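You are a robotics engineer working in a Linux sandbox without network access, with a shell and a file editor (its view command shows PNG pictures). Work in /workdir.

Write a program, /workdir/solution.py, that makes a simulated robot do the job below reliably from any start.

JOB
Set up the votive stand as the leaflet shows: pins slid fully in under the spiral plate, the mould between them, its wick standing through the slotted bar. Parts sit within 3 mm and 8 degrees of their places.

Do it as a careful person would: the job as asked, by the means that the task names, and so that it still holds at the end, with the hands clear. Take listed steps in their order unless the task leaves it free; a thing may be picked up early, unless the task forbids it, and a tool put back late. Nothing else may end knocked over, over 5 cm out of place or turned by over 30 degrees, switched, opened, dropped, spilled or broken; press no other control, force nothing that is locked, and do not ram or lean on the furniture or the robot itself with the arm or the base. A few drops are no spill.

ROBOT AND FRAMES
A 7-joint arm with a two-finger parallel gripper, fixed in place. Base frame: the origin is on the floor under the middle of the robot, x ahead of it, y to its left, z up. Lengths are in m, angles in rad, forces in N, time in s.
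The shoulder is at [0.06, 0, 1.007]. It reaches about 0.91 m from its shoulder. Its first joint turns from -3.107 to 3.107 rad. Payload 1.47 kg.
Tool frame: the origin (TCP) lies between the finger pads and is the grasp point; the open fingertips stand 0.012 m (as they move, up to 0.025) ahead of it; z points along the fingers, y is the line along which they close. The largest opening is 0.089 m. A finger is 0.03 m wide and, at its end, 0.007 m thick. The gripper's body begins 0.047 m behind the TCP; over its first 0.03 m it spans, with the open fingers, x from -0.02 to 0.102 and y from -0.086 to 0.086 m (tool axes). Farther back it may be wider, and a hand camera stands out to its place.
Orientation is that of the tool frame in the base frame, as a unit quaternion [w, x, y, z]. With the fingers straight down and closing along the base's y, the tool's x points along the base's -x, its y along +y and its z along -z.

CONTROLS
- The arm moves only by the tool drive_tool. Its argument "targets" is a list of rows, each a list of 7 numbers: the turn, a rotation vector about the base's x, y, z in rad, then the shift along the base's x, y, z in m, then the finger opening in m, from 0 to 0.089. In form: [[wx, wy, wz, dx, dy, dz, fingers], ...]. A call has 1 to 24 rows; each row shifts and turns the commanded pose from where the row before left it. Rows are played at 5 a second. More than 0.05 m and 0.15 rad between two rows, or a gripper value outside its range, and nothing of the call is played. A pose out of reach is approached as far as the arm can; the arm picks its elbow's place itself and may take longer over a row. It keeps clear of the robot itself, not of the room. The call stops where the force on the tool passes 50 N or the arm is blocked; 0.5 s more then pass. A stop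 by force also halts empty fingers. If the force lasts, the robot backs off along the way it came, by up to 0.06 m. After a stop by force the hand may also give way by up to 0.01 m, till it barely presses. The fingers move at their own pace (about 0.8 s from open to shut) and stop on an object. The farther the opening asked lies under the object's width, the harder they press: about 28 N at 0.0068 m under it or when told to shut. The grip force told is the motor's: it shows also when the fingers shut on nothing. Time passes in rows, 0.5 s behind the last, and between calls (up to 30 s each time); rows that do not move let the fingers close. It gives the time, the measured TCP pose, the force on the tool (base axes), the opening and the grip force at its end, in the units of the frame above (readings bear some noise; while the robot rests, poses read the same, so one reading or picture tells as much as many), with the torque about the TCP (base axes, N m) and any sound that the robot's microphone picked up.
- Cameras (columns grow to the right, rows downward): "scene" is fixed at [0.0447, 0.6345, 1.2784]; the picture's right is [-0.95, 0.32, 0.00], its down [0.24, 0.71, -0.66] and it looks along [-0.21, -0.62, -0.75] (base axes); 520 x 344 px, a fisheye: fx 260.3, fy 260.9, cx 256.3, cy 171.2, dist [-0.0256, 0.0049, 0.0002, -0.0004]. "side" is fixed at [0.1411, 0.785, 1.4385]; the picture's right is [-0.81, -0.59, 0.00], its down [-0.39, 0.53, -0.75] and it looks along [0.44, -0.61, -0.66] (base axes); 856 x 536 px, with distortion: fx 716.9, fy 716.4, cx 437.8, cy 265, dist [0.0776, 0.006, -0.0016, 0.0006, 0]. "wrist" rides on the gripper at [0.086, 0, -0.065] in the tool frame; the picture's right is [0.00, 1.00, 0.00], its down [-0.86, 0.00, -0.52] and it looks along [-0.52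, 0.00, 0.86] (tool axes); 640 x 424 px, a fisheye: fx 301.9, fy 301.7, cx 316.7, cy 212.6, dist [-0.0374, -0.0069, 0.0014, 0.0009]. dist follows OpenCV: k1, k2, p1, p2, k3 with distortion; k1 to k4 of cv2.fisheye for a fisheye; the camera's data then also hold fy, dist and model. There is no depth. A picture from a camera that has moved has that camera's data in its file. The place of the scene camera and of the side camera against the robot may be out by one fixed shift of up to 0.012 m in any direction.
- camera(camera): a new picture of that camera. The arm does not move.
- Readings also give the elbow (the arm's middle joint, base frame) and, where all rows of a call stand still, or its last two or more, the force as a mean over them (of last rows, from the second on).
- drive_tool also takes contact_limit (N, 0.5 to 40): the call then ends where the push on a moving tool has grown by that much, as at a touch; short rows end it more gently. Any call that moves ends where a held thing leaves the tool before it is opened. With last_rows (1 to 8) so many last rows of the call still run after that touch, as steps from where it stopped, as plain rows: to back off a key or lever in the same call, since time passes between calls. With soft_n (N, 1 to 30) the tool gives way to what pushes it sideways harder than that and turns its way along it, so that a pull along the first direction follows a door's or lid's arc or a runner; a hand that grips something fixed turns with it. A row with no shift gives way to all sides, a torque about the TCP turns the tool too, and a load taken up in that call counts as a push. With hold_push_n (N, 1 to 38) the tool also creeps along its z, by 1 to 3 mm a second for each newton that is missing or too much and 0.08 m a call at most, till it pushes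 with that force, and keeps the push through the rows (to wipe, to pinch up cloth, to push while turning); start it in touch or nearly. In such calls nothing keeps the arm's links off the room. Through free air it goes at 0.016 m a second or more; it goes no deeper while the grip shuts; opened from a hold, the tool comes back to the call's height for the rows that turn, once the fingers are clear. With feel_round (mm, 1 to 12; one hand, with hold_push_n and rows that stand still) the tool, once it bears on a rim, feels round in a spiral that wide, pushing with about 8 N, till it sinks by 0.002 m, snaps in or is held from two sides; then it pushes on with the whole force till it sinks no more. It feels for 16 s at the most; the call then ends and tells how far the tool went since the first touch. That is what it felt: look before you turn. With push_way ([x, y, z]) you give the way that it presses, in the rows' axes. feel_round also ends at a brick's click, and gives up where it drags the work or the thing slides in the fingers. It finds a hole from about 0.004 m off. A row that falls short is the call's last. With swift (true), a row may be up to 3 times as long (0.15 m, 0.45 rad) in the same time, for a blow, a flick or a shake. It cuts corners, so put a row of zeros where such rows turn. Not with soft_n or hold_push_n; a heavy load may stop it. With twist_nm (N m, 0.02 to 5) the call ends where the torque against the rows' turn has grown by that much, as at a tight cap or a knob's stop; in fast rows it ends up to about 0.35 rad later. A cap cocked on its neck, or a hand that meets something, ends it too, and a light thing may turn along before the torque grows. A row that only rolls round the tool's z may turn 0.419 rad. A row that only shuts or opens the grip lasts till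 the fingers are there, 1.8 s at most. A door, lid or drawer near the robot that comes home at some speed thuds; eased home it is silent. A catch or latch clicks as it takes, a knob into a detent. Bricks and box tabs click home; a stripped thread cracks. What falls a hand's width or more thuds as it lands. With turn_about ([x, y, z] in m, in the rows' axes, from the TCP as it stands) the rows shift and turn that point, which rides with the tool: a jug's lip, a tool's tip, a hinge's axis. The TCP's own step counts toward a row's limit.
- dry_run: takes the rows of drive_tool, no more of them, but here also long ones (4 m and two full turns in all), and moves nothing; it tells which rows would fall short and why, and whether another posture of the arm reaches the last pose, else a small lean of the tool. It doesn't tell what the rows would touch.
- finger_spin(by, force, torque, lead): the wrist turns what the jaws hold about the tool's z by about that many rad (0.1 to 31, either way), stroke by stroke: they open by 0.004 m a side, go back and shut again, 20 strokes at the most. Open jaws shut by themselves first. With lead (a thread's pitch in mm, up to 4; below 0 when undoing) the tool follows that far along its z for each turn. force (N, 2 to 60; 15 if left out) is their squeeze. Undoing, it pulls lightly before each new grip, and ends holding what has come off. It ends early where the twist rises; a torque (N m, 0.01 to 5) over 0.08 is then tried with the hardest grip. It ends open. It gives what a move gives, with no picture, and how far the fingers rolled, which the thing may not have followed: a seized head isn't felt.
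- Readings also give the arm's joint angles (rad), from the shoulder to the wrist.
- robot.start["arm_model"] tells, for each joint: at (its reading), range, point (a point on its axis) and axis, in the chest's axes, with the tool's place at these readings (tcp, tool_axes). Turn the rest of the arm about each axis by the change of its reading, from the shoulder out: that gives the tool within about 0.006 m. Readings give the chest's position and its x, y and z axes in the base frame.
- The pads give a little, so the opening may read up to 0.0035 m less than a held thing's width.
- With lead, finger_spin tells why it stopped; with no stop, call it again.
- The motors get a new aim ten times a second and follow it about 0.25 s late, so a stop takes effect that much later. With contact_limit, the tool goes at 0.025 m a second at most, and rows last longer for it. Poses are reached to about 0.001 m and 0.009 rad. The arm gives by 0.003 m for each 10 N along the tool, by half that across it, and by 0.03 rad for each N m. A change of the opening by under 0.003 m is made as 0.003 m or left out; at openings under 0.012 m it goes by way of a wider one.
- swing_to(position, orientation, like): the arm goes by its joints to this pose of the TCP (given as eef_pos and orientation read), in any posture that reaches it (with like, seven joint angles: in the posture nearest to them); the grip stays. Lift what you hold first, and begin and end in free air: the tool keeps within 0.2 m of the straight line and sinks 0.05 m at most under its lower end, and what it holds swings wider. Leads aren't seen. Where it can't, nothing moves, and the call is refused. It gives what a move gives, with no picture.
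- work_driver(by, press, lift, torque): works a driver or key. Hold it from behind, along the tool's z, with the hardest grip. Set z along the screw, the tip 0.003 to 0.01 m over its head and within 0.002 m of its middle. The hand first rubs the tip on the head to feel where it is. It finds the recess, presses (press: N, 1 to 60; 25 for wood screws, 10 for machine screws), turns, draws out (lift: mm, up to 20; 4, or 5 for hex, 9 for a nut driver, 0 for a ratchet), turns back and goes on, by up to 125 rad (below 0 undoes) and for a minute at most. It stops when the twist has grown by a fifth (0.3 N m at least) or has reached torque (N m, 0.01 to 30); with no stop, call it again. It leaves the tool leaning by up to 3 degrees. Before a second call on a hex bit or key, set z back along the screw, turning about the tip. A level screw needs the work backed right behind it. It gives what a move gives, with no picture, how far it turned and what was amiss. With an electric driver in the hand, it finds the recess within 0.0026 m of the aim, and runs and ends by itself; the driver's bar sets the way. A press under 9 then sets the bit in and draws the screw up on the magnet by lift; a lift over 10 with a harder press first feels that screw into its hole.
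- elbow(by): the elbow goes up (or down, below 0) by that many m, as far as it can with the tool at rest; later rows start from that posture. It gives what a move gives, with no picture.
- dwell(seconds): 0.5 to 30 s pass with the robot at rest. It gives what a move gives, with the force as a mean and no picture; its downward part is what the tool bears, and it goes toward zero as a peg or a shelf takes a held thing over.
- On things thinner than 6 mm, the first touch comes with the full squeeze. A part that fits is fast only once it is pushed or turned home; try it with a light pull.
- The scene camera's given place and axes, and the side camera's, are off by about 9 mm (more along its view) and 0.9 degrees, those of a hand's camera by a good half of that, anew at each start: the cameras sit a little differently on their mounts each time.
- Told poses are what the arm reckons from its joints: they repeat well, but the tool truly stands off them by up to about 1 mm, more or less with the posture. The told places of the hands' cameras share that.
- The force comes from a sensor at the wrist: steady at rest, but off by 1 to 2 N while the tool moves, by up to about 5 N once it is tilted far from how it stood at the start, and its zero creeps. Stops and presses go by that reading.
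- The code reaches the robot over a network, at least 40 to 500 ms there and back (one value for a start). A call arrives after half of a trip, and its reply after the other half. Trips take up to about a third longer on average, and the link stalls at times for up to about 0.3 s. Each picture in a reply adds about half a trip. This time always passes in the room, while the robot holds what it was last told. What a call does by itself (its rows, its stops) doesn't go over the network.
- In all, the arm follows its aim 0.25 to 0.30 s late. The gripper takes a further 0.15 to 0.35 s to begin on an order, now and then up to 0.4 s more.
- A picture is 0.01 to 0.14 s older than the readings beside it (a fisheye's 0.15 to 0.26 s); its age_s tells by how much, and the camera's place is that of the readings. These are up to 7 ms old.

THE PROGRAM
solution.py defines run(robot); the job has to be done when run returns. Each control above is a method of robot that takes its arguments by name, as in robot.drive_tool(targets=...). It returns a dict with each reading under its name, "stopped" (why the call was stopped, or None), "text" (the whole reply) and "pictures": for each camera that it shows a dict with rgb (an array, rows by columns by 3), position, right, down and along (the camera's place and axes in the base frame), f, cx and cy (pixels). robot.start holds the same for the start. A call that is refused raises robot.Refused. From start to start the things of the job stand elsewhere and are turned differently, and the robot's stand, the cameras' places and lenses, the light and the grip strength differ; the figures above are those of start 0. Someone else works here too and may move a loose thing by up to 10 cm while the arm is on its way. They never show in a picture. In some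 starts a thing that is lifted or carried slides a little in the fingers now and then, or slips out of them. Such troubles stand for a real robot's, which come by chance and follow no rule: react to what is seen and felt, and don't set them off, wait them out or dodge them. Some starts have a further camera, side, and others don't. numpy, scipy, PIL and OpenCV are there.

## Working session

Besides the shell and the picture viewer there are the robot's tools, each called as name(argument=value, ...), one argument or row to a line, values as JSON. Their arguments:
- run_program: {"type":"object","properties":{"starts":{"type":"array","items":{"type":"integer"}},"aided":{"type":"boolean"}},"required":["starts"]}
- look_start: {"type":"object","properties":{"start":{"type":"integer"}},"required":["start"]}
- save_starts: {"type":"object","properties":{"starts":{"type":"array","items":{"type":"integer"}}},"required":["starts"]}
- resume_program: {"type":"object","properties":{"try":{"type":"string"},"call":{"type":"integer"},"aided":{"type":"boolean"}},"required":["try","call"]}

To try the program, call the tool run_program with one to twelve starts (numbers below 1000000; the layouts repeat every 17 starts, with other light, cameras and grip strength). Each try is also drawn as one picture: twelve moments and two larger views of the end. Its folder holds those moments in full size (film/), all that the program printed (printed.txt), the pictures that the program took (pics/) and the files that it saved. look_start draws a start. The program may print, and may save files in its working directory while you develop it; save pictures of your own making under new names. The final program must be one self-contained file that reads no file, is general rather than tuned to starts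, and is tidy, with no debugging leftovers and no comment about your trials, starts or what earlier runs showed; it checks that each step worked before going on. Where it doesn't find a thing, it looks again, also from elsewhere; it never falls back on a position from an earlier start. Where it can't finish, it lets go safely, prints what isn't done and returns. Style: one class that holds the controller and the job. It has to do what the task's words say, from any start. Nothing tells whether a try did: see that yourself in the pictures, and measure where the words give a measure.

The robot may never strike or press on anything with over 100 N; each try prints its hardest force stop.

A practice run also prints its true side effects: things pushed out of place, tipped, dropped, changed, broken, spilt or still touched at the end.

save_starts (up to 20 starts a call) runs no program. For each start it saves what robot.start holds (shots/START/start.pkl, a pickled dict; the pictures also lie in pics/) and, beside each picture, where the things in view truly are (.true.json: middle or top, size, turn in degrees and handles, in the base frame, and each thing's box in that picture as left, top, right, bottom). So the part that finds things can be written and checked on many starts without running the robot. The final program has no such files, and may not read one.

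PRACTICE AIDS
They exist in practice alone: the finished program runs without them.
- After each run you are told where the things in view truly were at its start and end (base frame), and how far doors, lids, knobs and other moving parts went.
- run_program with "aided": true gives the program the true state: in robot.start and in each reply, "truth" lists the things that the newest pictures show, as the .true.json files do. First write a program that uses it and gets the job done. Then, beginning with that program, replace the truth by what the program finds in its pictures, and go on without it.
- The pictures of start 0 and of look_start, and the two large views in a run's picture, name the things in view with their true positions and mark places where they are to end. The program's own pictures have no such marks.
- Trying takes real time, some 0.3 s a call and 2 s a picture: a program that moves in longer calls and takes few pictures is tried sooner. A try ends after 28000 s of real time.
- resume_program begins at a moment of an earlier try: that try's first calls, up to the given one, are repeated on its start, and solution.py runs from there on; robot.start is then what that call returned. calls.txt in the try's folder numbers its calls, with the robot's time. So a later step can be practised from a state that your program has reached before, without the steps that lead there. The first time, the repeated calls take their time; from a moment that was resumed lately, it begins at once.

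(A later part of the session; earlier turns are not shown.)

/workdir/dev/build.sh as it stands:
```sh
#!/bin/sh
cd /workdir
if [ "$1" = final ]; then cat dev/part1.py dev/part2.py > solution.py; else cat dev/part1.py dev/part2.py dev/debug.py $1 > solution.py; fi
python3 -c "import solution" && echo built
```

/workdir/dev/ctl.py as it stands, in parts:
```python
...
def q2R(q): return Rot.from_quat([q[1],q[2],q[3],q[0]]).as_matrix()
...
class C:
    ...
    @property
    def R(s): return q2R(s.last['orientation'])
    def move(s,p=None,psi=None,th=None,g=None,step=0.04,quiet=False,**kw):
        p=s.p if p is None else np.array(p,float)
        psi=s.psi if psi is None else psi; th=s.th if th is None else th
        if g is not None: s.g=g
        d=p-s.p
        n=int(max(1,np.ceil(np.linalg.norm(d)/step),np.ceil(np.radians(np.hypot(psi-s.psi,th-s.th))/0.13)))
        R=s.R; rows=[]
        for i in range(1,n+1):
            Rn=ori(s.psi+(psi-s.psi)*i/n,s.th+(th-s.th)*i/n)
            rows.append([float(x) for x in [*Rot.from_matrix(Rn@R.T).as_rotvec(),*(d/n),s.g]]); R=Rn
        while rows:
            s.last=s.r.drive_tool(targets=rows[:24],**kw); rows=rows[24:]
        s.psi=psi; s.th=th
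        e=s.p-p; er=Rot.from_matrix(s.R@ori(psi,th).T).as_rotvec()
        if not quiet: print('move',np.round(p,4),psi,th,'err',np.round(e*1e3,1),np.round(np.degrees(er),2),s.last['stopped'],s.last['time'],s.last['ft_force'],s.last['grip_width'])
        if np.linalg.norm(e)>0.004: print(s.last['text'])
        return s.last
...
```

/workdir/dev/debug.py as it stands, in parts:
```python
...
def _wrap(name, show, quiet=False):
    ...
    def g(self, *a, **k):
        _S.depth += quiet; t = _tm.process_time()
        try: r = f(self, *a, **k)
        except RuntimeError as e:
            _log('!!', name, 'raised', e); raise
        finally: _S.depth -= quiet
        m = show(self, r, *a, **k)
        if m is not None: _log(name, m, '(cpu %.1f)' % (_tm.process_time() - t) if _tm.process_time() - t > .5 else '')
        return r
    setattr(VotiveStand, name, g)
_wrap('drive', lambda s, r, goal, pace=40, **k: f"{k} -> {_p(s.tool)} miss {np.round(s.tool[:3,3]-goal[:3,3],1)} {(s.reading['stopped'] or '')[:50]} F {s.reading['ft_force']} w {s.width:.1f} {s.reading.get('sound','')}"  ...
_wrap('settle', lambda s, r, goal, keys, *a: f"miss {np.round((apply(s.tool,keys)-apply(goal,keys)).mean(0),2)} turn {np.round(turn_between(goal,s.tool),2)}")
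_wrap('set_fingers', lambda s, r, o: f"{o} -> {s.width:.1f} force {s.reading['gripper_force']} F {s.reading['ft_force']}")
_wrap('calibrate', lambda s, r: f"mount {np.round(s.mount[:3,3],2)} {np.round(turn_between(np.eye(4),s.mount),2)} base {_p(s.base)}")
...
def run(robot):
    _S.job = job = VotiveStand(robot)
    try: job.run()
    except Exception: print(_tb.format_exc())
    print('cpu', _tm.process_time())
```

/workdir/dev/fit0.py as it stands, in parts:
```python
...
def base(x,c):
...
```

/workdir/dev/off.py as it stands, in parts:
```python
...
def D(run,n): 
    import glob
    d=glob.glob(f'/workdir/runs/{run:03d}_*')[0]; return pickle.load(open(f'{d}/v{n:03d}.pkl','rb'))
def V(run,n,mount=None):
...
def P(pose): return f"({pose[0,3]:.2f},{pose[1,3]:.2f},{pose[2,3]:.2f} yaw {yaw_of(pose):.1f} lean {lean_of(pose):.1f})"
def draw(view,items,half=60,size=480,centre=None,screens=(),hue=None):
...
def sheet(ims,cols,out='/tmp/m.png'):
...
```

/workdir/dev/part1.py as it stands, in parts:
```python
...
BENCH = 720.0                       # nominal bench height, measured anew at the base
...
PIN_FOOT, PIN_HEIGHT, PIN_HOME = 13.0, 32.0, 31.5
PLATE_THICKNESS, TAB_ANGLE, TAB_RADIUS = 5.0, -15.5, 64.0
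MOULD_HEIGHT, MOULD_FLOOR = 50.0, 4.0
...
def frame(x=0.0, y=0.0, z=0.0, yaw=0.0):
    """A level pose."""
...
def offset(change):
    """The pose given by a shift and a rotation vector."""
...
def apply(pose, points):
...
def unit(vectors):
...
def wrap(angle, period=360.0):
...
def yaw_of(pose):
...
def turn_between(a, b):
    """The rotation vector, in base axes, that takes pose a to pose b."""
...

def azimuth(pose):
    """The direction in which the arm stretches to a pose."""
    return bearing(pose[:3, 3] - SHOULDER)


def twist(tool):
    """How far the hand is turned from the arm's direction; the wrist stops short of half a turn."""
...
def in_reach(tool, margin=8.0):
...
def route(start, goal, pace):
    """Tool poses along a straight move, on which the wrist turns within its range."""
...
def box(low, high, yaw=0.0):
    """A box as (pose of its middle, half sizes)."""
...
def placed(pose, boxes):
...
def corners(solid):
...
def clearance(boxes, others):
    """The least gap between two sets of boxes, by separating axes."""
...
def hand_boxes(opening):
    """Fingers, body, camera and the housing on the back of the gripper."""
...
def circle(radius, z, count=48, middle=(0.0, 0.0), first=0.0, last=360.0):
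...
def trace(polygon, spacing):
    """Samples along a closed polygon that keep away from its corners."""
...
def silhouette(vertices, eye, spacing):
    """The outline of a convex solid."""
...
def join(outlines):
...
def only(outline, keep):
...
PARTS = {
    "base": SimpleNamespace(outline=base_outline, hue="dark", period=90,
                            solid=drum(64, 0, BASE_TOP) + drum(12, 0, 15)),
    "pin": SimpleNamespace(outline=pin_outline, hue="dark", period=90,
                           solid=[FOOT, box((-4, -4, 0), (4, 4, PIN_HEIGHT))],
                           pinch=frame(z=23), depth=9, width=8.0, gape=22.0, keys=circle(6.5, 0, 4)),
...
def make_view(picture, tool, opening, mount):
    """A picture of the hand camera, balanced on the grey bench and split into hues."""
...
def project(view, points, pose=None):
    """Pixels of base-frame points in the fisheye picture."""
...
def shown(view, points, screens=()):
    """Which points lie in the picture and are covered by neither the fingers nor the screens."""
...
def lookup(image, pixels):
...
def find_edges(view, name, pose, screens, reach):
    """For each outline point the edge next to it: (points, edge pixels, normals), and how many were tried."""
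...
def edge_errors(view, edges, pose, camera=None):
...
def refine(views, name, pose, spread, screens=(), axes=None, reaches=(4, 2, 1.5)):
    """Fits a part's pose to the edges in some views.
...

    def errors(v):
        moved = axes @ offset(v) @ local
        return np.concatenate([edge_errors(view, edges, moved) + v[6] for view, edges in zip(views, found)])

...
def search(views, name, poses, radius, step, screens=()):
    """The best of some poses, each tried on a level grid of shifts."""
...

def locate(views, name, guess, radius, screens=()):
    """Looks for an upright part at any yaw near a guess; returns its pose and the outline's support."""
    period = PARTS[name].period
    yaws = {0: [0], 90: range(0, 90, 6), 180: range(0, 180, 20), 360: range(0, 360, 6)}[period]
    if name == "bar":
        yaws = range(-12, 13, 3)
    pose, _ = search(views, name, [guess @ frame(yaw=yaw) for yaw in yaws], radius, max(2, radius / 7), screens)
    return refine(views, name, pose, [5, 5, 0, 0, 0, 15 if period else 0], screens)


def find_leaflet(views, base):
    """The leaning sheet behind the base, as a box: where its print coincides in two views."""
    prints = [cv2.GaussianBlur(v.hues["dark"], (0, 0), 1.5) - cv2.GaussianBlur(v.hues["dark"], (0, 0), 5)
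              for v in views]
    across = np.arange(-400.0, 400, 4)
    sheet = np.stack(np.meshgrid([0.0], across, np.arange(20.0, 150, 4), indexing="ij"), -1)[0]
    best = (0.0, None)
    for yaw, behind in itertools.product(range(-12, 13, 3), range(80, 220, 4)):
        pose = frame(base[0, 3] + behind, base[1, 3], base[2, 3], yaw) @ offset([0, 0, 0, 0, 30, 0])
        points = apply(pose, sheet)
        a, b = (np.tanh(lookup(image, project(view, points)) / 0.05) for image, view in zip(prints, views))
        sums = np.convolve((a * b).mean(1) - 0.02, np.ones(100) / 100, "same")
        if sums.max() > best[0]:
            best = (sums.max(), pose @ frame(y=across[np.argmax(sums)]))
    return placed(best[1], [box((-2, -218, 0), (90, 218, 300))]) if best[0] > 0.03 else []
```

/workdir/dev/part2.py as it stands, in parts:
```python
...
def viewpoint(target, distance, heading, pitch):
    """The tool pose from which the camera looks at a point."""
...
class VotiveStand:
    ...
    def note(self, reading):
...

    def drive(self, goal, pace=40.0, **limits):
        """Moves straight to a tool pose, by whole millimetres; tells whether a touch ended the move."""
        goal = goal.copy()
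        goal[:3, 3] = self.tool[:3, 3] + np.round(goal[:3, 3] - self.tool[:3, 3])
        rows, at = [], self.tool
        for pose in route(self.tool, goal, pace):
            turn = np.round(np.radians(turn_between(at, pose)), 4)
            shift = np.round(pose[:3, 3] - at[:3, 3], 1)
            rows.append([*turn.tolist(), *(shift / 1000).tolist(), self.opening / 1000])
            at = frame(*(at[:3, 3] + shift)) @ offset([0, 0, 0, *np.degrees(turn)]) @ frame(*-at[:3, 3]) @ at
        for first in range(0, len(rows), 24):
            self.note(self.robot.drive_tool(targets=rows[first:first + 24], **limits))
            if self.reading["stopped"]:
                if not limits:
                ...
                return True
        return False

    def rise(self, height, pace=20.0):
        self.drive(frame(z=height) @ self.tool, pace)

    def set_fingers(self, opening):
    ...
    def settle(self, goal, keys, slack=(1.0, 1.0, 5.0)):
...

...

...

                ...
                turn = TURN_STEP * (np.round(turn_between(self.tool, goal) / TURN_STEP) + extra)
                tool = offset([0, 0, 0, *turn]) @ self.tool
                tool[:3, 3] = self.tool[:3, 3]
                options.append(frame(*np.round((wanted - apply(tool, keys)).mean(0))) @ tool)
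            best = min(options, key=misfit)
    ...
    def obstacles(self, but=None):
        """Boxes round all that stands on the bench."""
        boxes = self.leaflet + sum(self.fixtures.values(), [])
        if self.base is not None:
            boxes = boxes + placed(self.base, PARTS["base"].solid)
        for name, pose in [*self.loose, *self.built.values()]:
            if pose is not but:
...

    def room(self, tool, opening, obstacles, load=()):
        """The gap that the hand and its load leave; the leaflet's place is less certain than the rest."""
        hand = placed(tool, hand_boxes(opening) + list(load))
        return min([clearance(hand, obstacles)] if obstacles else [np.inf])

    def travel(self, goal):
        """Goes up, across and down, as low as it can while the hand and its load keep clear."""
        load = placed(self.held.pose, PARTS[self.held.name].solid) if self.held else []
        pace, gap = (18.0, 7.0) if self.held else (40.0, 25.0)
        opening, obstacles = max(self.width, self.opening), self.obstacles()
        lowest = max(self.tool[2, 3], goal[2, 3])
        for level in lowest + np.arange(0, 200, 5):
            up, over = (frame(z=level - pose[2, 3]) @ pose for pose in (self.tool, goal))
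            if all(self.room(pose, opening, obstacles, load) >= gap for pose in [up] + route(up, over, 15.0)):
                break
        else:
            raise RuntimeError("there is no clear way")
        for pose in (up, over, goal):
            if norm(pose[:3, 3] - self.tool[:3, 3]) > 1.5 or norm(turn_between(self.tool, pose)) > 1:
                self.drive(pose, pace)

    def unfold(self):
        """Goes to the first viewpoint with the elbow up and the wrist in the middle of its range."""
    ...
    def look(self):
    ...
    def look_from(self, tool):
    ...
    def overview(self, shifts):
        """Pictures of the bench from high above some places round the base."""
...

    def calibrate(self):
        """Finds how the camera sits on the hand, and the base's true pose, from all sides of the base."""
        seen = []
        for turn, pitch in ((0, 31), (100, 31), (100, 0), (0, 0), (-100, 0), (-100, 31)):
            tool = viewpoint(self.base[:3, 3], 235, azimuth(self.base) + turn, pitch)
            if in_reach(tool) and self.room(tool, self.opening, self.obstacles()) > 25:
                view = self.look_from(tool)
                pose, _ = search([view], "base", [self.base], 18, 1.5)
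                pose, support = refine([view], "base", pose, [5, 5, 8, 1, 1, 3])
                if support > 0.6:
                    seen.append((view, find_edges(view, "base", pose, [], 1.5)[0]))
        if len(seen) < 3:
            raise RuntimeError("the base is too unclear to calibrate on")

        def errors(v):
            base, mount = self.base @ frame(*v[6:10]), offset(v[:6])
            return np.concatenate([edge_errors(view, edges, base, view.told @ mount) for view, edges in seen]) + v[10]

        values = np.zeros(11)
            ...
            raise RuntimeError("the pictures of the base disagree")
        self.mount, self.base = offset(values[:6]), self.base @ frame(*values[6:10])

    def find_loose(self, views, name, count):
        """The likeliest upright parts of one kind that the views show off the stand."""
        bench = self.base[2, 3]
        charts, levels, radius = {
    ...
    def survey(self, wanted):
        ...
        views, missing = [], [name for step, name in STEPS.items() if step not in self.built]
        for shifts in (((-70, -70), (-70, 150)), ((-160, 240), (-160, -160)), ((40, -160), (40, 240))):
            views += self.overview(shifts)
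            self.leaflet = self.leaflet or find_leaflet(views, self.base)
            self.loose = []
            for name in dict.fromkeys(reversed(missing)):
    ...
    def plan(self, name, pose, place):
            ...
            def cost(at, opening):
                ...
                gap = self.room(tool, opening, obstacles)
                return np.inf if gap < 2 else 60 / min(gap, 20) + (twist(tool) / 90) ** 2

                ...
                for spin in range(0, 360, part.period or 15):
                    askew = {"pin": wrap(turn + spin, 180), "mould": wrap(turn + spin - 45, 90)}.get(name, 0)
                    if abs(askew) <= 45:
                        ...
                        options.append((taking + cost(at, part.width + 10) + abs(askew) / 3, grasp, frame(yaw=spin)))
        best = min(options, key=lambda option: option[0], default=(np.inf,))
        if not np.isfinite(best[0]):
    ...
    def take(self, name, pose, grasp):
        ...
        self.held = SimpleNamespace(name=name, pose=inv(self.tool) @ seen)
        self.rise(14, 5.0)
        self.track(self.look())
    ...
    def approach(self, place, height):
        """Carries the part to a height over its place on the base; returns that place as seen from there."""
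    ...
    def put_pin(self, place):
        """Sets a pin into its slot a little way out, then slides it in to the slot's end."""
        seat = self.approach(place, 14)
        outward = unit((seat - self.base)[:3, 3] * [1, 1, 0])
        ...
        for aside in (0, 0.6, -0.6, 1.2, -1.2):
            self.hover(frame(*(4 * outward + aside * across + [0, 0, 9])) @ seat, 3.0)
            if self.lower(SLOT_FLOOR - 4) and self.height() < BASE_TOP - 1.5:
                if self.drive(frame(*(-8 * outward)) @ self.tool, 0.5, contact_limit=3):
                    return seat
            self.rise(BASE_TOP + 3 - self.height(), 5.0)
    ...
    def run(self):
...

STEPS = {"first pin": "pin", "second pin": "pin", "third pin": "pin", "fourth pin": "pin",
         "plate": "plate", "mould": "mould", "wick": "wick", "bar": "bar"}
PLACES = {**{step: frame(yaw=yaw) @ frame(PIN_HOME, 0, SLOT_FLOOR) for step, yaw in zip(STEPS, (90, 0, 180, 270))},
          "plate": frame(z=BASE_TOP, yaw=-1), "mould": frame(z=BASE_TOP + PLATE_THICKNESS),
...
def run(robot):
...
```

View /tmp/m.png

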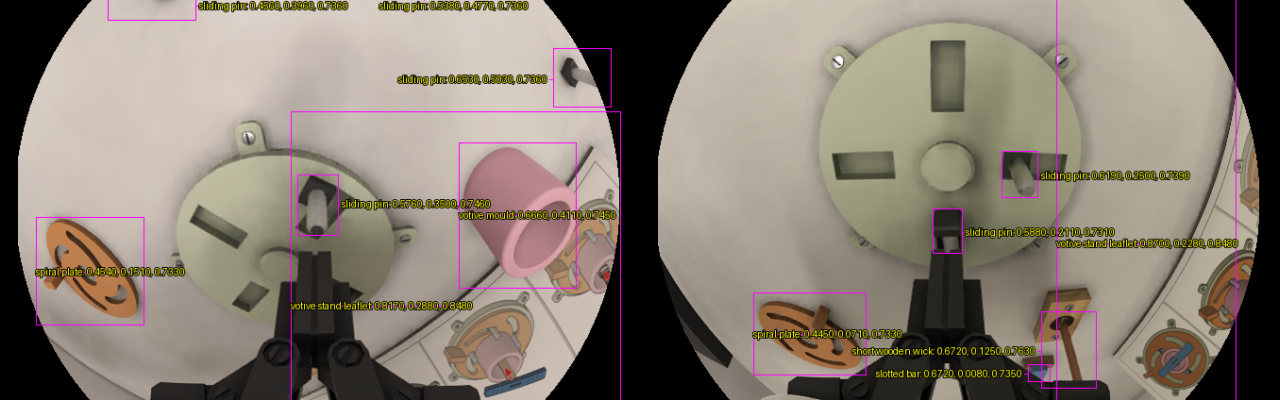

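```bash
cd /workdir; python3 - <<'E'
s=open('dev/part1.py').read()
old=s[s.index("def locate("):s.index("def find_leaflet(")]
s=s.replace(old,'''def turn_to_tab(views, plate, screens):
    """The quarter turn of a plate at which the pictures show its tab."""
    def evidence(pose):
        spot = apply(pose @ frame(yaw=TAB_ANGLE), [[68, 0, 3], [72, 0, 3]])
        return sum(np.sum(shown(view, spot, screens) * (lookup(view.hues["orange"], project(view, spot)) - 0.08))
                   for view in views)

    return max((plate @ frame(yaw=yaw) for yaw in (0, 90, 180, 270)), key=evidence)


def locate(views, name, guess, radius, screens=()):
    """Looks for an upright part at any yaw near a guess; returns its pose and the outline's support."""
    yaws = {"mould": [0], "wick": range(0, 180, 20), "bar": range(-12, 13, 3)}.get(name, range(0, 90, 6))
    pose, _ = search(views, name, [guess @ frame(yaw=yaw) for yaw in yaws], radius, max(2, radius / 7), screens)
    if name == "plate":
        pose = turn_to_tab(views, pose, screens)
    return refine(views, name, pose, [5, 5, 0, 0, 0, 15 if PARTS[name].period else 0], screens)


''')
open('dev/part1.py','w').write(s)
s=open('dev/part2.py').read()
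old=s[s.index("    def drive("):s.index("    def rise(")]
s=s.replace(old,'''    def drive(self, goal, pace=40.0, via=(), **limits):
        """Moves in straight lines to a tool pose, by whole millimetres; tells whether a touch ended the move."""
        goal = goal.copy()
        goal[:3, 3] = self.tool[:3, 3] + np.round(goal[:3, 3] - self.tool[:3, 3])
        rows, at = [], self.tool
        for start, end in itertools.pairwise([self.tool, *via, goal]):
            for pose in route(start, end, pace):
                turn = np.round(np.radians(turn_between(at, pose)), 4)
                shift = np.round(pose[:3, 3] - at[:3, 3], 1)
                rows.append([*turn.tolist(), *(shift / 1000).tolist(), self.opening / 1000])
                at = turned(frame(*shift) @ at, np.degrees(turn))
        for first in range(0, len(rows), 24):
            self.note(self.robot.drive_tool(targets=rows[first:first + 24], **limits))
            stopped = self.reading["stopped"]
            if stopped and (not limits or "left the tool" in stopped):
                raise RuntimeError(f"the arm {stopped}")
            if stopped:
                return True
        return False

''')
s=s.replace('''                tool = offset([0, 0, 0, *turn]) @ self.tool
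                tool[:3, 3] = self.tool[:3, 3]
''','''                tool = turned(self.tool, turn)
''')
old=s[s.index("    def room("):s.index("    def unfold(")]
s=s.replace(old,'''    def room(self, tool, opening, obstacles, load=()):
        """The gap that the hand and its load leave to some obstacles."""
        return clearance(placed(tool, hand_boxes(opening) + list(load)), obstacles)

    def travel(self, goal):
        """Goes up, across and down. An empty hand stays high; a load is lifted no higher than it has to be."""
        load = placed(self.held.pose, PARTS[self.held.name].solid) if self.held else []
        pace, gap = (14.0, 8.0) if self.held else (40.0, 25.0)
        opening, obstacles = max(self.width, self.opening), self.obstacles()
        path = [self.tool, *route(self.tool, goal, pace)]
        ends = self.tool[2, 3], goal[2, 3]
        levels = np.full(len(path), min(ends) if self.held else max(*ends, BENCH + 130))
        for k, pose in enumerate(path):
            while self.room(at_height(pose, levels[k]), opening, obstacles, load) < gap:
                levels[k] += 2 if self.held else 10
        steps = np.r_[ends[0], np.maximum(levels[:-1], levels[1:]), ends[1]]
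        steps = np.minimum(np.maximum.accumulate(steps), np.maximum.accumulate(steps[::-1])[::-1])
        stairs = [at_height(pose, level) for k, pose in enumerate(path) if abs(steps[k + 1] - steps[k]) > 0.5
                  for level in steps[k:k + 2]]
        self.drive(goal, pace, stairs)

''')
s=s.replace('''        boxes = self.leaflet + sum(self.fixtures.values(), [])
        if self.base is not None:
            boxes = boxes + placed(self.base, PARTS["base"].solid)
''','''        boxes = self.leaflet + sum(self.fixtures.values(), [])
        if self.base is not None:
            boxes = boxes + placed(self.base, PARTS["base"].solid)
''')
s=s.replace("opening, obstacles = max(self.width, self.opening), self.obstacles()","opening, obstacles = max(self.width, self.opening), self.obstacles() + [self.bench()]")
s=s.replace('''    def room(self, tool''','''    def bench(self):
        top = BENCH if self.base is None else self.base[2, 3]
        return box((-2000, -2000, top - 500), (2000, 2000, top))

    def room(self, tool''')
old=s[s.index("    def calibrate("):s.index("        def errors(v):\n            base, mount")]
s=s.replace(old,'''    def calibrate(self):
        """Finds how the camera sits on the hand, and the base's true pose, from all sides of the base."""
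        views = self.overview(OVERVIEWS[0])
        self.leaflet = find_leaflet(views, self.base)
        for turn, pitch in ((0, 31), (100, 31), (100, 0), (0, 0), (-100, 0), (-100, 31)):
            tool = viewpoint(self.base[:3, 3], 235, azimuth(self.base) + turn, pitch)
            if in_reach(tool) and self.room(tool, self.opening, self.obstacles()) > 25:
                views.append(self.look_from(tool))
        seen = []
        for view in views:
            pose, _ = search([view], "base", [self.base], 18, 1.5)
            pose, support = refine([view], "base", pose, [5, 5, 8, 1, 1, 3])
            if support > 0.6:
                seen.append((view, find_edges(view, "base", pose, [], 1.5)[0]))
        if len(seen) < 5:
            raise RuntimeError("the base is too unclear to calibrate on")

''')
s=s.replace('''        self.mount, self.base = offset(values[:6]), self.base @ frame(*values[6:10])
''','''        self.mount, self.base = offset(values[:6]), self.base @ frame(*values[6:10])
        for view in views:
            view.pose = view.told @ self.mount
        self.leaflet = find_leaflet(views[:2], self.base)
''')
s=s.replace('''        for shifts in (((-70, -70), (-70, 150)), ((-160, 240), (-160, -160)), ((40, -160), (40, 240))):
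            views += self.overview(shifts)
            self.leaflet = self.leaflet or find_leaflet(views, self.base)
''','''        for shifts in OVERVIEWS:
            views += self.overview(shifts)
''')
s=s.replace('''STEPS = {''','''OVERVIEWS = (((-60, -70), (-60, 150)), ((-160, 240), (-160, -160)), ((40, -160), (40, 240)))
STEPS = {''')
s=s.replace("(90, 0, 180, 270))}","(0, 90, 270, 180))}")
old=s[s.index("                    askew = {"):s.index("        best = min(options, key=lambda option")]
s=s.replace(old,'''                    askew = abs(wrap(turn + spin, 180)) if name == "pin" else 0
                    if askew <= 45:
                        at = place @ frame(yaw=spin)
                        swing = abs(twist(at @ grasp) - twist(pose @ grasp))
                        options.append((taking + cost(at, part.width + 10) + askew / 3 + swing / 30,
                                        grasp, frame(yaw=spin)))
''')
s=s.replace("60 / min(gap, 20) + (twist(tool) / 90) ** 2","40 / min(gap, 15) + (twist(tool) / 130) ** 4")
s=s.replace("self.rise(14, 5.0)","self.rise(18 if name == \"wick\" else 9, 5.0)")
s=s.replace("seat = self.approach(place, 14)","seat = self.approach(frame(*(4 * unit(place[:3, 3] * [1, 1, 0]))) @ place, 13)").replace("frame(*(4 * outward + aside * across + [0, 0, 9]))","frame(*(aside * across + [0, 0, 9]))")
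s=s.replace('''contact_limit=3):
                    return seat''','''contact_limit=3):
                    return frame(*(-4 * outward)) @ seat''')
open('dev/part2.py','w').write(s)
s=open('dev/part1.py').read()
s=s.replace('''def azimuth(pose):''','''def turned(pose, turn):
    """A pose turned about its own origin by a rotation vector in base axes."""
    return offset([*pose[:3, 3], *turn]) @ frame(*-pose[:3, 3]) @ pose


def at_height(pose, z):
    return frame(z=z - pose[2, 3]) @ pose


def azimuth(pose):''')
open('dev/part1.py','w').write(s)
s=open('dev/debug.py').read()
s=s.replace("lambda s, r, goal, pace=40, **k:","lambda s, r, goal, pace=40, via=(), **k:")
s=s.replace('''    except Exception: print(_tb.format_exc())''','''    except RuntimeError as e:
        print('ENDED', e)
        if job.held:
            near = job.tool @ job.held.pose; job.look()
            if 'left the tool' in str(e):
                job.held = None; job.set_fingers(40); job.rise(80)
                for turn in (-135, -45, 45, 135):
                    t = viewpoint([*near[:2, 3], job.base[2, 3] + 10], 225, azimuth(near) + turn, 0)
                    if in_reach(t): job.look_from(t)
    except Exception: print(_tb.format_exc()[-600:])''')
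open('dev/debug.py','w').write(s)
E
dev/build.sh
```

```text
built
```

run_program(
  starts=[1,3,4],
  aided=true,
)

```text
start 1: the program ran to its end; ended at 246 s after 179 calls; force stops 0; side effects: none; picture: runs/009_start1/film.png
truly, at the start (base frame, m): sliding pin middle [0.427, 0.313, 0.736], turned 153.0 degrees; sliding pin middle [0.452, 0.387, 0.736], turned -90.0 degrees; sliding pin middle [0.563, 0.411, 0.736], turned -90.0 degrees; sliding pin middle [0.545, 0.441, 0.736], turned -73.0 degrees; spiral plate middle [0.452, 0.193, 0.733], turned -77.0 degrees; votive mould middle [0.663, 0.423, 0.745], turned 112.0 degrees; short wooden wick middle [0.672, 0.175, 0.763], turned -90.0 degrees; slotted bar middle [0.672, 0.065, 0.735], turned -90.0 degrees; votive stand leaflet middle [0.819, 0.311, 0.848], turned -93.0 degrees
truly, at the end (base frame, m): sliding pin middle [0.555, 0.3, 0.739], turned 180.0 degrees; sliding pin middle [0.587, 0.332, 0.739], turned -91.0 degrees; sliding pin middle [0.587, 0.269, 0.739], turned -90.0 degrees; sliding pin middle [0.619, 0.3, 0.739], turned -90.0 degrees; spiral plate middle [0.452, 0.193, 0.733], turned -77.0 degrees; votive mould middle [0.663, 0.423, 0.745], turned 112.0 degrees; short wooden wick middle [0.672, 0.175, 0.763], turned -90.0 degrees; slotted bar middle [0.672, 0.065, 0.735], turned -90.0 degrees; votive stand leaflet middle [0.819, 0.311, 0.848], turned -93.0 degrees
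395.90,757.80 yaw -89.4 lean 0.3) miss [ 0.1  0.6 -0.2]  F [0.0, 0.0, 0.0] w 21.6  
[ 206.5] set_fingers 0.0 -> 8.0 force 23.8 F [0.1, 0.0, 0.0] 
[ 208.6] look 38 (451.70,395.90,766.90 yaw -89.4 lean 0.3) w 8.0 F [0.2, -0.1, -0.2]
[ 208.6]    refine pin [38] (451.98,388.47,728.33 yaw -179.9 lean 0.0) -> (451.74,388.55,728.40 yaw -179.6 lean 0.3) support 0.97
[ 213.2] look 39 (586.00,342.80,774.30 yaw -89.7 lean 0.7) w 8.0 F [0.1, 0.0, -0.2]
[ 213.2]    refine pin [39] (586.22,335.23,735.84 yaw -179.9 lean 0.3) -> (586.23,335.26,735.91 yaw -179.6 lean 0.4) support 1.00
[ 213.2]    refine base [39] (585.96,300.29,719.23 yaw -90.0 lean 0.0) -> (586.51,300.99,719.23 yaw -90.1 lean 0.0) support 0.74
[ 214.9] settle miss [ 0.21 -0.13  0.6 ] turn [ 0.12  0.35 -0.57] 
[ 217.8] drive {'contact_limit': 2.5} -> (586.60,343.90,760.90 yaw -90.7 lean 0.5) miss [-0.5 -0.1  4.3] stopped in row 11: the force on the tool changed b F [0.4, 0.1, 0.1] w 8.0  
[ 217.8] lower touched True height 3.30 
[ 220.4] drive {'contact_limit': 3} -> (586.70,341.30,760.80 yaw -90.6 lean 0.3) miss [ 0.2  5.4 -0.1] stopped in row 10: the force on the tool changed b F [0.3, 0.9, -0.1] w 8.0  
[ 221.4] look 40 (586.70,341.30,760.70 yaw -90.6 lean 0.3) w 8.0 F [0.1, 0.5, -0.2]
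[ 222.9] set_fingers 18.0 -> 17.7 force 0.0 F [0.1, 0.1, -0.3] 
[ 225.4] look 41 (586.50,341.20,790.30 yaw -90.6 lean 0.3) w 17.7 F [0.2, 0.0, -0.2]
[ 231.0] look 42 (464.50,230.60,965.50 yaw -0.2 lean 36.1) w 17.7 F [0.8, -0.5, 0.2]
[ 233.9] look 43 (464.50,450.00,964.80 yaw 0.2 lean 36.0) w 17.7 F [0.8, -0.7, 0.1]
[ 233.9] survey bar(670.75,65.03,731.23 yaw 90.0 lean 0.0) wick(670.77,175.02,723.23 yaw -86.8 lean 0.0) mould(662.03,423.20,719.23 yaw 45.0 lean 0.0) plate(449.34,201.47,719.23 yaw -76.5 lean 0.0) leaflet (831.54,306.36,827.14 yaw -3.0 lean 30.0) (cpu 2.8)
[ 233.9] plan plate pick (447.10,137.51,753.09 yaw 88.0 lean 0.0) place (567.75,238.94,763.09 yaw 73.5 lean 0.0) 
[ 238.2] set_fingers 24.0 -> 23.6 force 0.1 F [0.7, -0.7, 0.1] 
[ 243.7] look 44 (447.50,138.50,803.50 yaw 87.9 lean 0.2) w 23.6 F [0.0, -0.2, 0.1]
[ 243.7]    refine plate [44] (450.34,200.47,719.23 yaw -76.5 lean 0.0) -> (450.80,200.70,719.23 yaw -76.7 lean 0.0) support 0.60
[ 245.8] look 45 (449.00,136.20,778.20 yaw 87.9 lean 0.2) w 23.6 F [0.1, -0.2, 0.0]
[ 245.8]    refine plate [45] (450.80,200.70,719.23 yaw -76.7 lean 0.0) -> (450.95,200.35,719.23 yaw -76.8 lean 0.0) support 0.43
ENDED the plate is no longer where it was
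cpu 19.647591852

start 3: the program ran to its end; ended at 396 s after 215 calls; force stops 0; side effects: cs mould is still touched; picture: runs/009_start3/film.png
truly, at the start (base frame, m): sliding pin middle [0.619, 0.373, 0.736], turned -33.0 degrees; sliding pin middle [0.628, 0.451, 0.736], turned 68.0 degrees; sliding pin middle [0.558, 0.393, 0.736], turned -125.0 degrees; sliding pin middle [0.435, 0.325, 0.736], turned 162.0 degrees; spiral plate middle [0.419, 0.153, 0.733], turned 149.0 degrees; votive mould middle [0.72, 0.425, 0.745], turned 102.0 degrees; short wooden wick middle [0.672, 0.125, 0.763], turned -90.0 degrees; slotted bar middle [0.672, 0.015, 0.735], turned -90.0 degrees
truly, at the end (base frame, m): sliding pin middle [0.587, 0.219, 0.739], turned -1.0 degrees; sliding pin middle [0.587, 0.282, 0.739], turned 90.0 degrees; sliding pin middle [0.619, 0.25, 0.739], turned -91.0 degrees; sliding pin middle [0.554, 0.25, 0.739], turned 180.0 degrees; spiral plate middle [0.587, 0.242, 0.743], turned -92.0 degrees; votive mould middle [0.72, 0.425, 0.745], turned 102.0 degrees; short wooden wick middle [0.672, 0.125, 0.763], turned -90.0 degrees; slotted bar middle [0.672, 0.015, 0.735], turned -90.0 degrees; votive stand leaflet middle [0.831, 0.153, 0.848], turned -93.0 degrees; pouring bridge middle [0.662, 0.735, 0.732], turned -90.0 degrees
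) miss [-0.3  0.1  0.6]  F [0.0, -0.5, 0.1] w 23.6  
[ 326.6] set_fingers 2.0 -> 9.9 force 21.8 F [0.1, -0.4, -0.1] 
[ 329.5] look 46 (381.40,194.80,762.10 yaw -45.6 lean 0.7) w 9.9 F [0.0, -0.4, -0.6]
[ 329.5]    refine plate [46] (426.17,149.03,727.54 yaw 149.8 lean 0.1) -> (425.78,148.68,728.34 yaw 150.3 lean 0.2) support 0.80
[ 339.9] look 47 (567.10,188.00,799.70 yaw 72.8 lean 0.6) w 9.9 F [0.1, -0.4, -0.5]
[ 339.9]    refine plate [47] (586.48,249.00,765.93 yaw -91.3 lean 0.1) -> (585.79,249.14,766.13 yaw -91.3 lean 0.3) support 0.79
[ 339.9]    refine base [47] (586.60,249.60,719.06 yaw -90.0 lean 0.0) -> (586.60,249.60,719.06 yaw -90.0 lean 0.0) support 0.00
[ 344.4] settle miss [-0.06 -0.1  -0.07] turn [-0.09  0.23 -0.12] 
[ 352.5] drive {'contact_limit': 3} -> (568.20,188.70,763.60 yaw 72.9 lean 0.7) miss [0.1 0.5 4.1] stopped in row 7: the force on the tool changed by F [0.0, -0.1, 0.4] w 9.9  
[ 352.5] lower touched True height 11.13 
[ 353.9] look 48 (568.20,188.70,763.60 yaw 72.9 lean 0.7) w 9.9 F [0.0, -0.1, 0.2]
[ 356.4] set_fingers 20.0 -> 20.1 force 0.0 F [0.1, -0.2, 0.1] 
[ 359.7] look 49 (568.00,188.60,793.70 yaw 72.9 lean 0.7) w 20.1 F [0.1, -0.3, -0.1]
[ 366.5] look 50 (465.00,179.70,965.20 yaw 0.1 lean 36.0) w 20.1 F [0.3, -0.2, -0.1]
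[ 370.9] look 51 (464.90,399.90,965.20 yaw 0.1 lean 36.0) w 20.1 F [0.4, -0.3, -0.1]
[ 370.9] survey bar(672.06,13.38,731.06 yaw 90.1 lean 0.0) wick(671.78,124.05,723.06 yaw -87.1 lean 0.0) mould(719.58,424.08,719.06 yaw 45.0 lean 0.0) leaflet (846.32,143.82,826.96 yaw -3.0 lean 30.0) (cpu 2.3)
[ 370.9] plan mould pick (716.31,420.81,772.75 yaw 45.0 lean 20.0) place (583.33,246.33,787.75 yaw 45.0 lean 20.0) 
[ 376.3] set_fingers 70.0 -> 70.3 force 0.1 F [0.3, -0.2, -0.1] 
[ 381.5] look 52 (716.30,420.30,823.40 yaw 44.9 lean 19.9) w 70.3 F [0.1, -0.4, -0.1]
[ 381.5]    refine mould [52] (719.58,424.08,719.06 yaw 45.0 lean 0.0) -> (719.78,424.45,719.06 yaw 45.0 lean 0.0) support 1.00
[ 385.2] look 53 (716.40,421.40,798.40 yaw 44.9 lean 19.9) w 70.3 F [0.5, -0.2, -0.1]
[ 385.2]    refine mould [53] (719.78,424.45,719.06 yaw 45.0 lean 0.0) -> (719.91,424.58,719.06 yaw 45.0 lean 0.0) support 0.99
[ 390.8] settle miss [-0.39  0.02  0.79] turn [ 0.24 -0.58 -0.36] 
[ 393.4] drive {'contact_limit': 4} -> (716.10,421.20,772.30 yaw 44.6 lean 20.6) miss [ 0.  -0.1 -0.5]  F [0.2, -0.1, -0.2] w 70.3  
[ 396.0] set_fingers 46.0 -> 49.0 force 12.3 F [0.1, -0.6, 2.3] 
ENDED the fingers missed the mould
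cpu 23.772406602

start 4: the program ran to its end; ended at 360 s after 250 calls; force stops 0; side effects: none; picture: runs/009_start4/film.png
truly, at the start (base frame, m): sliding pin middle [0.503, 0.308, 0.736], turned -91.0 degrees; sliding pin middle [0.588, 0.32, 0.736], turned -121.0 degrees; sliding pin middle [0.657, 0.304, 0.736], turned -50.0 degrees; sliding pin middle [0.644, 0.343, 0.736], turned 13.0 degrees; spiral plate middle [0.464, 0.058, 0.733], turned -137.0 degrees; votive mould middle [0.753, 0.308, 0.745], turned 120.0 degrees; short wooden wick middle [0.722, 0.075, 0.763], turned -90.0 degrees; slotted bar middle [0.722, -0.035, 0.735], turned -90.0 degrees
truly, at the end (base frame, m): sliding pin middle [0.637, 0.233, 0.739], turned -90.0 degrees; sliding pin middle [0.669, 0.2, 0.739], turned -90.0 degrees; sliding pin middle [0.637, 0.168, 0.739], turned -91.0 degrees; sliding pin middle [0.605, 0.2, 0.739], turned 1.0 degrees; spiral plate middle [0.637, 0.192, 0.743], turned -92.0 degrees; votive mould middle [0.638, 0.202, 0.761], turned 121.0 degrees; short wooden wick middle [0.722, 0.075, 0.763], turned -90.0 degrees; slotted bar middle [0.722, -0.035, 0.735], turned -90.0 degrees; votive stand leaflet middle [0.926, 0.177, 0.848], turned -91.0 degrees
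lean 20.0) w 69.6 F [0.2, 0.2, -0.1]
[ 314.6]    refine mould [52] (752.53,309.02,719.21 yaw 45.0 lean 0.0) -> (752.80,309.08,719.21 yaw 45.0 lean 0.0) support 0.99
[ 316.9] look 53 (749.70,304.90,798.40 yaw 45.2 lean 20.0) w 69.6 F [0.3, 0.0, 0.0]
[ 316.9]    refine mould [53] (752.80,309.08,719.21 yaw 45.0 lean 0.0) -> (753.08,308.94,719.21 yaw 45.0 lean 0.0) support 1.00
[ 318.0] settle miss [0.22 0.26 0.58] turn [-0.23 -0.02 -0.39] 
[ 320.3] drive {'contact_limit': 4} -> (750.20,305.90,771.90 yaw 44.8 lean 19.8) miss [ 0.2 -0.1 -1. ]  F [0.1, -0.1, -0.1] w 69.6  
[ 321.8] set_fingers 46.0 -> 49.9 force 10.2 F [0.9, -0.5, 1.9] 
[ 323.9] look 54 (750.10,306.20,781.40 yaw 44.8 lean 19.6) w 49.9 F [-0.1, 0.1, -1.0]
[ 323.9]    refine mould [54] (753.08,308.62,726.99 yaw 45.0 lean 0.3) -> (751.81,308.31,725.75 yaw 45.0 lean 0.6) support 0.40
[ 329.6] look 55 (634.70,198.20,819.70 yaw 44.6 lean 19.8) w 49.9 F [0.6, -0.1, -1.2]
[ 329.6]    refine mould [55] (636.24,200.73,764.06 yaw 45.0 lean 0.2) -> (636.32,200.21,763.03 yaw 45.0 lean 0.7) support 0.53
[ 329.6]    refine base [55] (636.41,200.56,719.21 yaw -90.0 lean 0.0) -> (636.41,200.56,719.21 yaw -90.0 lean 0.0) support 0.00
[ 330.6] settle miss [ 0.02 -0.21 -0.28] turn [ 0.73 -0.26 -0.07] 
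[ 337.6] drive {'contact_limit': 3} -> (634.90,199.10,789.80 yaw 44.7 lean 19.9) miss [0.2 0.8 1.9] stopped in row 3: the force on the tool changed by F [0.4, 0.1, 0.1] w 49.9  
[ 337.6] lower touched True height 13.92 
[ 338.7] look 56 (634.90,199.10,789.80 yaw 44.7 lean 19.9) w 49.9 F [0.4, 0.1, 0.1]
[ 340.5] set_fingers 64.0 -> 63.5 force 0.1 F [0.3, 0.0, -0.1] 
[ 343.1] look 57 (634.70,199.40,819.40 yaw 44.7 lean 19.9) w 63.5 F [0.1, -0.2, -0.6]
[ 347.4] look 58 (514.90,130.10,965.50 yaw -0.0 lean 36.0) w 63.5 F [0.4, 0.2, -0.3]
[ 350.8] look 59 (514.30,349.80,965.80 yaw 0.2 lean 35.7) w 63.5 F [0.0, -0.3, -0.6]
[ 350.8] survey bar(721.56,-34.77,731.21 yaw 90.4 lean 0.0) wick(721.19,75.60,723.21 yaw -86.3 lean 0.0) leaflet (937.51,172.56,827.11 yaw 0.0 lean 30.0) (cpu 2.0)
[ 350.8] plan wick pick (721.45,71.55,807.37 yaw 93.7 lean 15.0) place (636.41,196.50,822.37 yaw 90.0 lean 15.0) 
[ 354.8] set_fingers 16.0 -> 15.7 force 0.0 F [0.0, -0.3, -0.6] 
[ 360.1] look 60 (721.80,72.40,858.00 yaw 93.4 lean 15.3) w 15.7 F [0.2, -0.3, -0.2]
[ 360.1]    refine wick [60] (722.19,69.60,723.21 yaw -86.3 lean 0.0) -> (721.87,69.69,723.21 yaw -89.4 lean 0.0) support 0.44
ENDED the wick is no longer where it was
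cpu 26.024830252
```

```bash
cd /workdir; sed -i 's/PLATE_THICKNESS, TAB_ANGLE, TAB_RADIUS = 5.0/PLATE_THICKNESS, TAB_ANGLE, TAB_RADIUS = 6.0/' dev/part1.py; python3 - <<'E'
s=open('dev/off.py').read()
s=s.replace("d=glob.glob(f'/workdir/runs/{run:03d}_*')[0]","d=glob.glob(f'/workdir/runs/{run:03d}_*' if isinstance(run,int) else f'/workdir/runs/{run[0]:03d}_start{run[1]}')[0]")
open('dev/off.py','w').write(s)
E
cat > /tmp/t.py <<'E'
import sys; sys.path.insert(0,'/workdir/dev')
from off import *
ims=[]
v=V((9,1),45); p,q=refine([v],'plate',frame(450.95,200.35,719.23,-76.8),[2,2,1,0,0,5]); print(P(p),q); ims.append(draw(v,[('plate',p)],170,520))
v=V((9,3),47); p,q=refine([v],'plate',v.tool@v.d['held'][1],[2,2,2,1,1,5]); print(P(p),q); ims.append(draw(v,[('plate',p)],170,520))
v=V((9,4),54); p=frame(753.08,308.62,726.99); ims.append(draw(v,[('mould',p)],130,520))
v=V((9,4),55); p=v.tool@v.d['held'][1]; ims.append(draw(v,[('mould',p)],150,520))
v=V((9,4),57); p=frame(637.4,202.5,735.2); ims.append(draw(v,[('mould',p)],150,520))
v=V((9,4),60); p=frame(721.3,75.5,723.2,-90); ims.append(draw(v,[('wick',p)],90,520))
sheet(ims,3)
E
python3 /tmp/t.py
```

```text
(450.58,200.55,719.83 yaw -76.3 lean 0.0) 0.8449612403100775
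(585.79,249.10,765.13 yaw -91.3 lean 0.2) 0.8073394495412844
```

View /tmp/m.png

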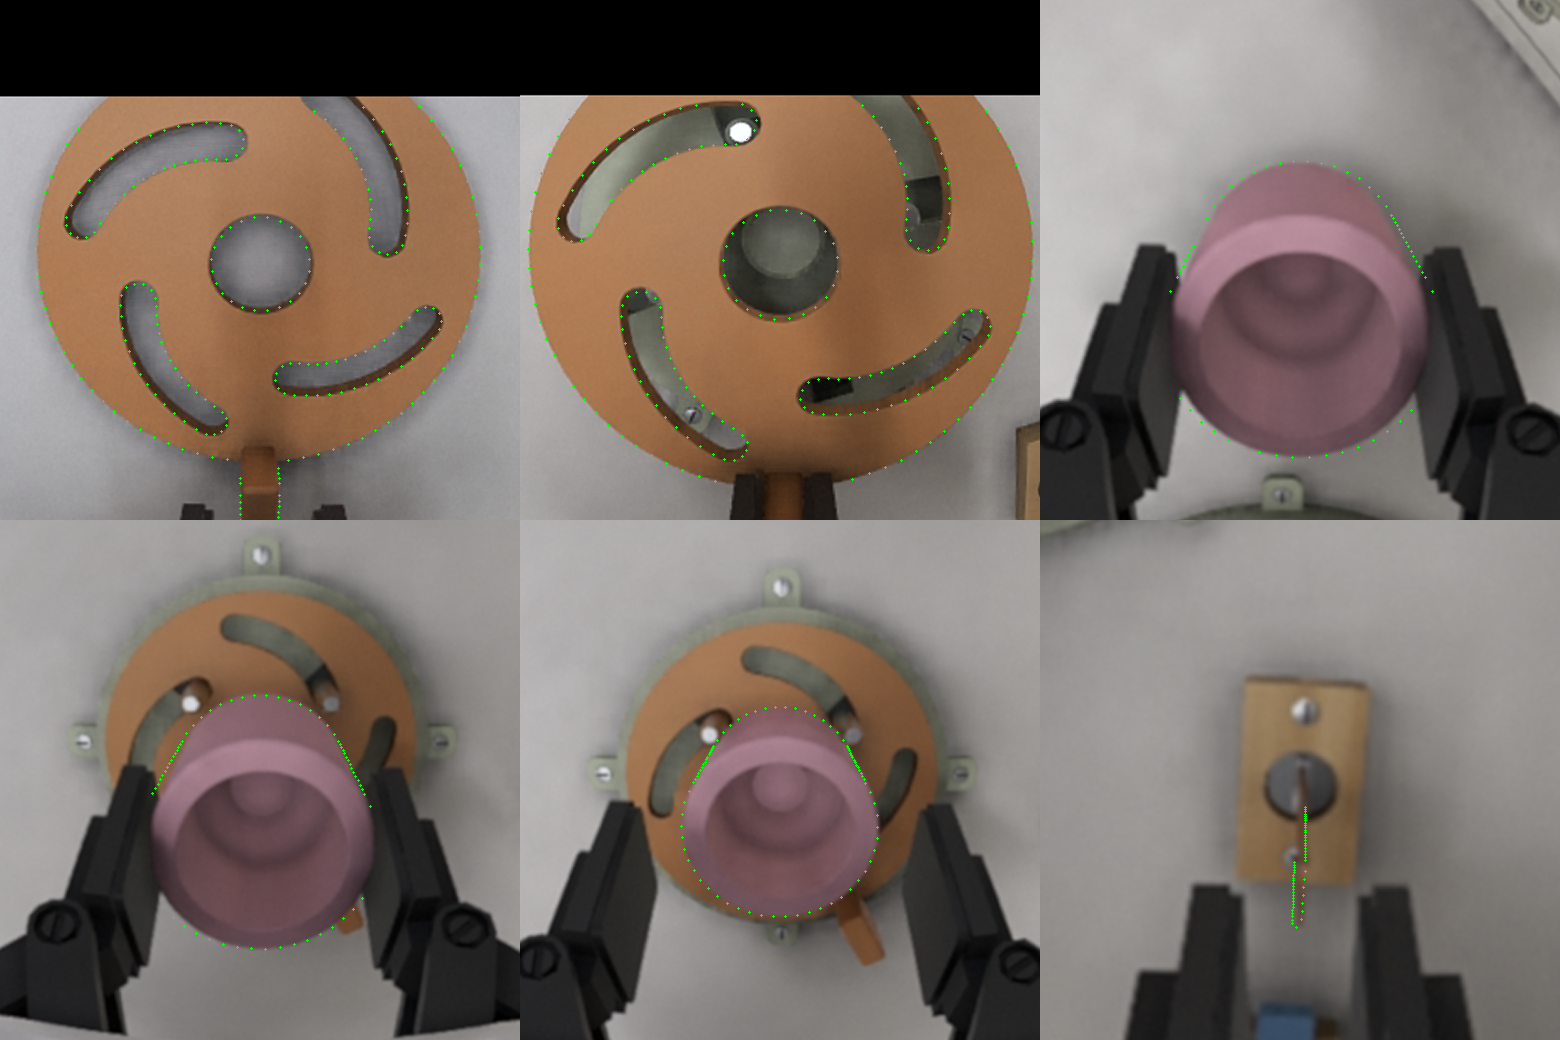

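```bash
cd /workdir; cat > /tmp/t.py <<'E'
import sys; sys.path.insert(0,'/workdir/dev')
import off
from off import *
from ctl import q2R
mount=offset([-1.9,-0.71,-4.97,-0.46,0.39,-0.31])
def W(n):
    o=pickle.load(open(f'/workdir/runs/003_start14/v_{n}.pkl','rb')); r=o['read']; T=np.eye(4); T[:3,:3]=q2R(r['orientation']); T[:3,3]=1000*np.array(r['eef_pos'])
    v=make_view(o['pictures']['wrist'],T,r['grip_width']*1000,mount); v.rgb=o['pictures']['wrist']['rgb']; return v
vs=[W(n) for n in ['wick_-150_0_15','wick_-90_0_15','wick_150_0_15','wick_90_0_15','wick_90_31_17','bar_-170_0_12']]
def mk(w,t,h):
    def f(eye):
        blade=silhouette(corners(box((-w/2,-t/2,3),(w/2,t/2,h))),eye,1.5); return only(blade,blade[0][:,2]>30)
    return f
for w in (12,12.7,13.4):
  for t in (1,1.5,2):
    PARTS['wick'].outline=mk(w,t,78)
    p,q=refine(vs,'wick',frame(672,25.3,722.7,-90),[2,2,2,0,0,5]); 
    e=np.concatenate([edge_errors(v,find_edges(v,'wick',p,[],1.5)[0],p) for v in vs]); print(w,t,P(p),round(q,2),np.round([e.mean(),e.std()],2))
PARTS['wick'].outline=lambda eye: join([mk(12.7,1.5,78)(eye),trace(circle(9,2,30),1)])
p=frame(672,25.3,722.7,-90)
sheet([draw(v,[('wick',p)],90,520,centre=project(v,apply(p,[[0,0,30]]))[0]) for v in vs],3)
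for n in (54,55):
  v=V((9,4),n)
  for rx in (26.8,27.3,27.8,28.3):
    for ry in (24.5,25,25.5):
      PARTS['mould'].outline=lambda eye: silhouette(np.vstack([circle(1, 0.5), circle(1, 49.5)])*[rx,ry,1], eye, 3.0)
      p0=v.tool@D((9,4),54)['held'][1]; p0=frame(*p0[:3,3],yaw_of(v.tool))
      p,q=refine([v],'mould',p0,[2,2,0.01,0,0,0]); e=edge_errors(v,find_edges(v,'mould',p,[],1.5)[0],p); print(n,rx,ry,np.round((inv(p0)@p)[:3,3],2),round(q,2),np.round([e.mean(),e.std()],2))
E
python3 /tmp/t.py
```

```text
12 1 (671.89,25.42,722.46 yaw -89.6 lean 0.0) 0.74 [-0.48  0.35]
12 1.5 (671.92,25.41,722.38 yaw -89.3 lean 0.0) 0.74 [-0.13  0.38]
12 2 (671.91,25.39,722.37 yaw -89.6 lean 0.0) 0.69 [0.28 0.46]
12.7 1 (671.87,25.46,722.75 yaw -90.7 lean 0.0) 0.73 [-0.14  0.43]
12.7 1.5 (671.88,25.45,722.66 yaw -89.9 lean 0.0) 0.73 [0.17 0.39]
12.7 2 (671.89,25.45,722.52 yaw -89.3 lean 0.0) 0.73 [0.52 0.41]
13.4 1 (671.90,25.45,722.98 yaw -92.6 lean 0.0) 0.62 [0.25 0.66]
13.4 1.5 (671.87,25.49,722.83 yaw -91.0 lean 0.0) 0.62 [0.51 0.58]
13.4 2 (671.85,25.54,722.72 yaw -89.6 lean 0.0) 0.67 [0.71 0.49]
54 26.8 24.5 [0.52 0.45 0.  ] 0.85 [-0.1   0.65]
54 26.8 25 [ 0.23  0.41 -0.  ] 0.91 [0.4  0.41]
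54 26.8 25.5 [-0.02  0.43 -0.  ] 0.84 [0.8  0.32]
54 27.3 24.5 [0.72 0.46 0.  ] 0.81 [0.05 0.44]
54 27.3 25 [ 0.46  0.44 -0.  ] 0.83 [0.77 0.35]
54 27.3 25.5 [-0.6   0.43 -0.  ] 0.66 [0.44 0.32]
54 27.8 24.5 [ 0.78  0.45 -0.  ] 0.77 [0.42 0.46]
54 27.8 25 [ 0.57  0.47 -0.  ] 0.77 [1.04 0.3 ]
54 27.8 25.5 [-1.3  0.4  0. ] 0.7 [-0.01  0.29]
54 28.3 24.5 [ 0.69  0.45 -0.  ] 0.65 [0.52 0.48]
54 28.3 25 [-0.58  0.39 -0.  ] 0.53 [0.22 0.49]
54 28.3 25.5 [-1.69  0.43  0.  ] 0.7 [-0.08  0.36]
55 26.8 24.5 [ 0.4  -0.01  0.  ] 0.81 [-0.35  0.61]
55 26.8 25 [ 0.16 -0.01 -0.  ] 0.9 [0.18 0.47]
55 26.8 25.5 [-0.04  0.09 -0.  ] 0.8 [0.68 0.45]
55 27.3 24.5 [ 0.59 -0.03  0.  ] 0.74 [-0.06  0.49]
55 27.3 25 [ 0.35 -0.01 -0.  ] 0.87 [0.58 0.45]
55 27.3 25.5 [-0.15  0.07 -0.  ] 0.7 [0.98 0.49]
55 27.8 24.5 [ 0.73  0.   -0.  ] 0.74 [0.2  0.55]
55 27.8 25 [ 0.5   0.02 -0.  ] 0.71 [0.94 0.41]
55 27.8 25.5 [-0.92  0.16 -0.  ] 0.47 [0.32 0.49]
55 28.3 24.5 [ 0.62 -0.01 -0.  ] 0.59 [0.41 0.59]
55 28.3 25 [-0.24  0.03 -0.  ] 0.53 [0.56 0.51]
55 28.3 25.5 [-1.57  0.02  0.  ] 0.66 [-0.1  0.5]
```

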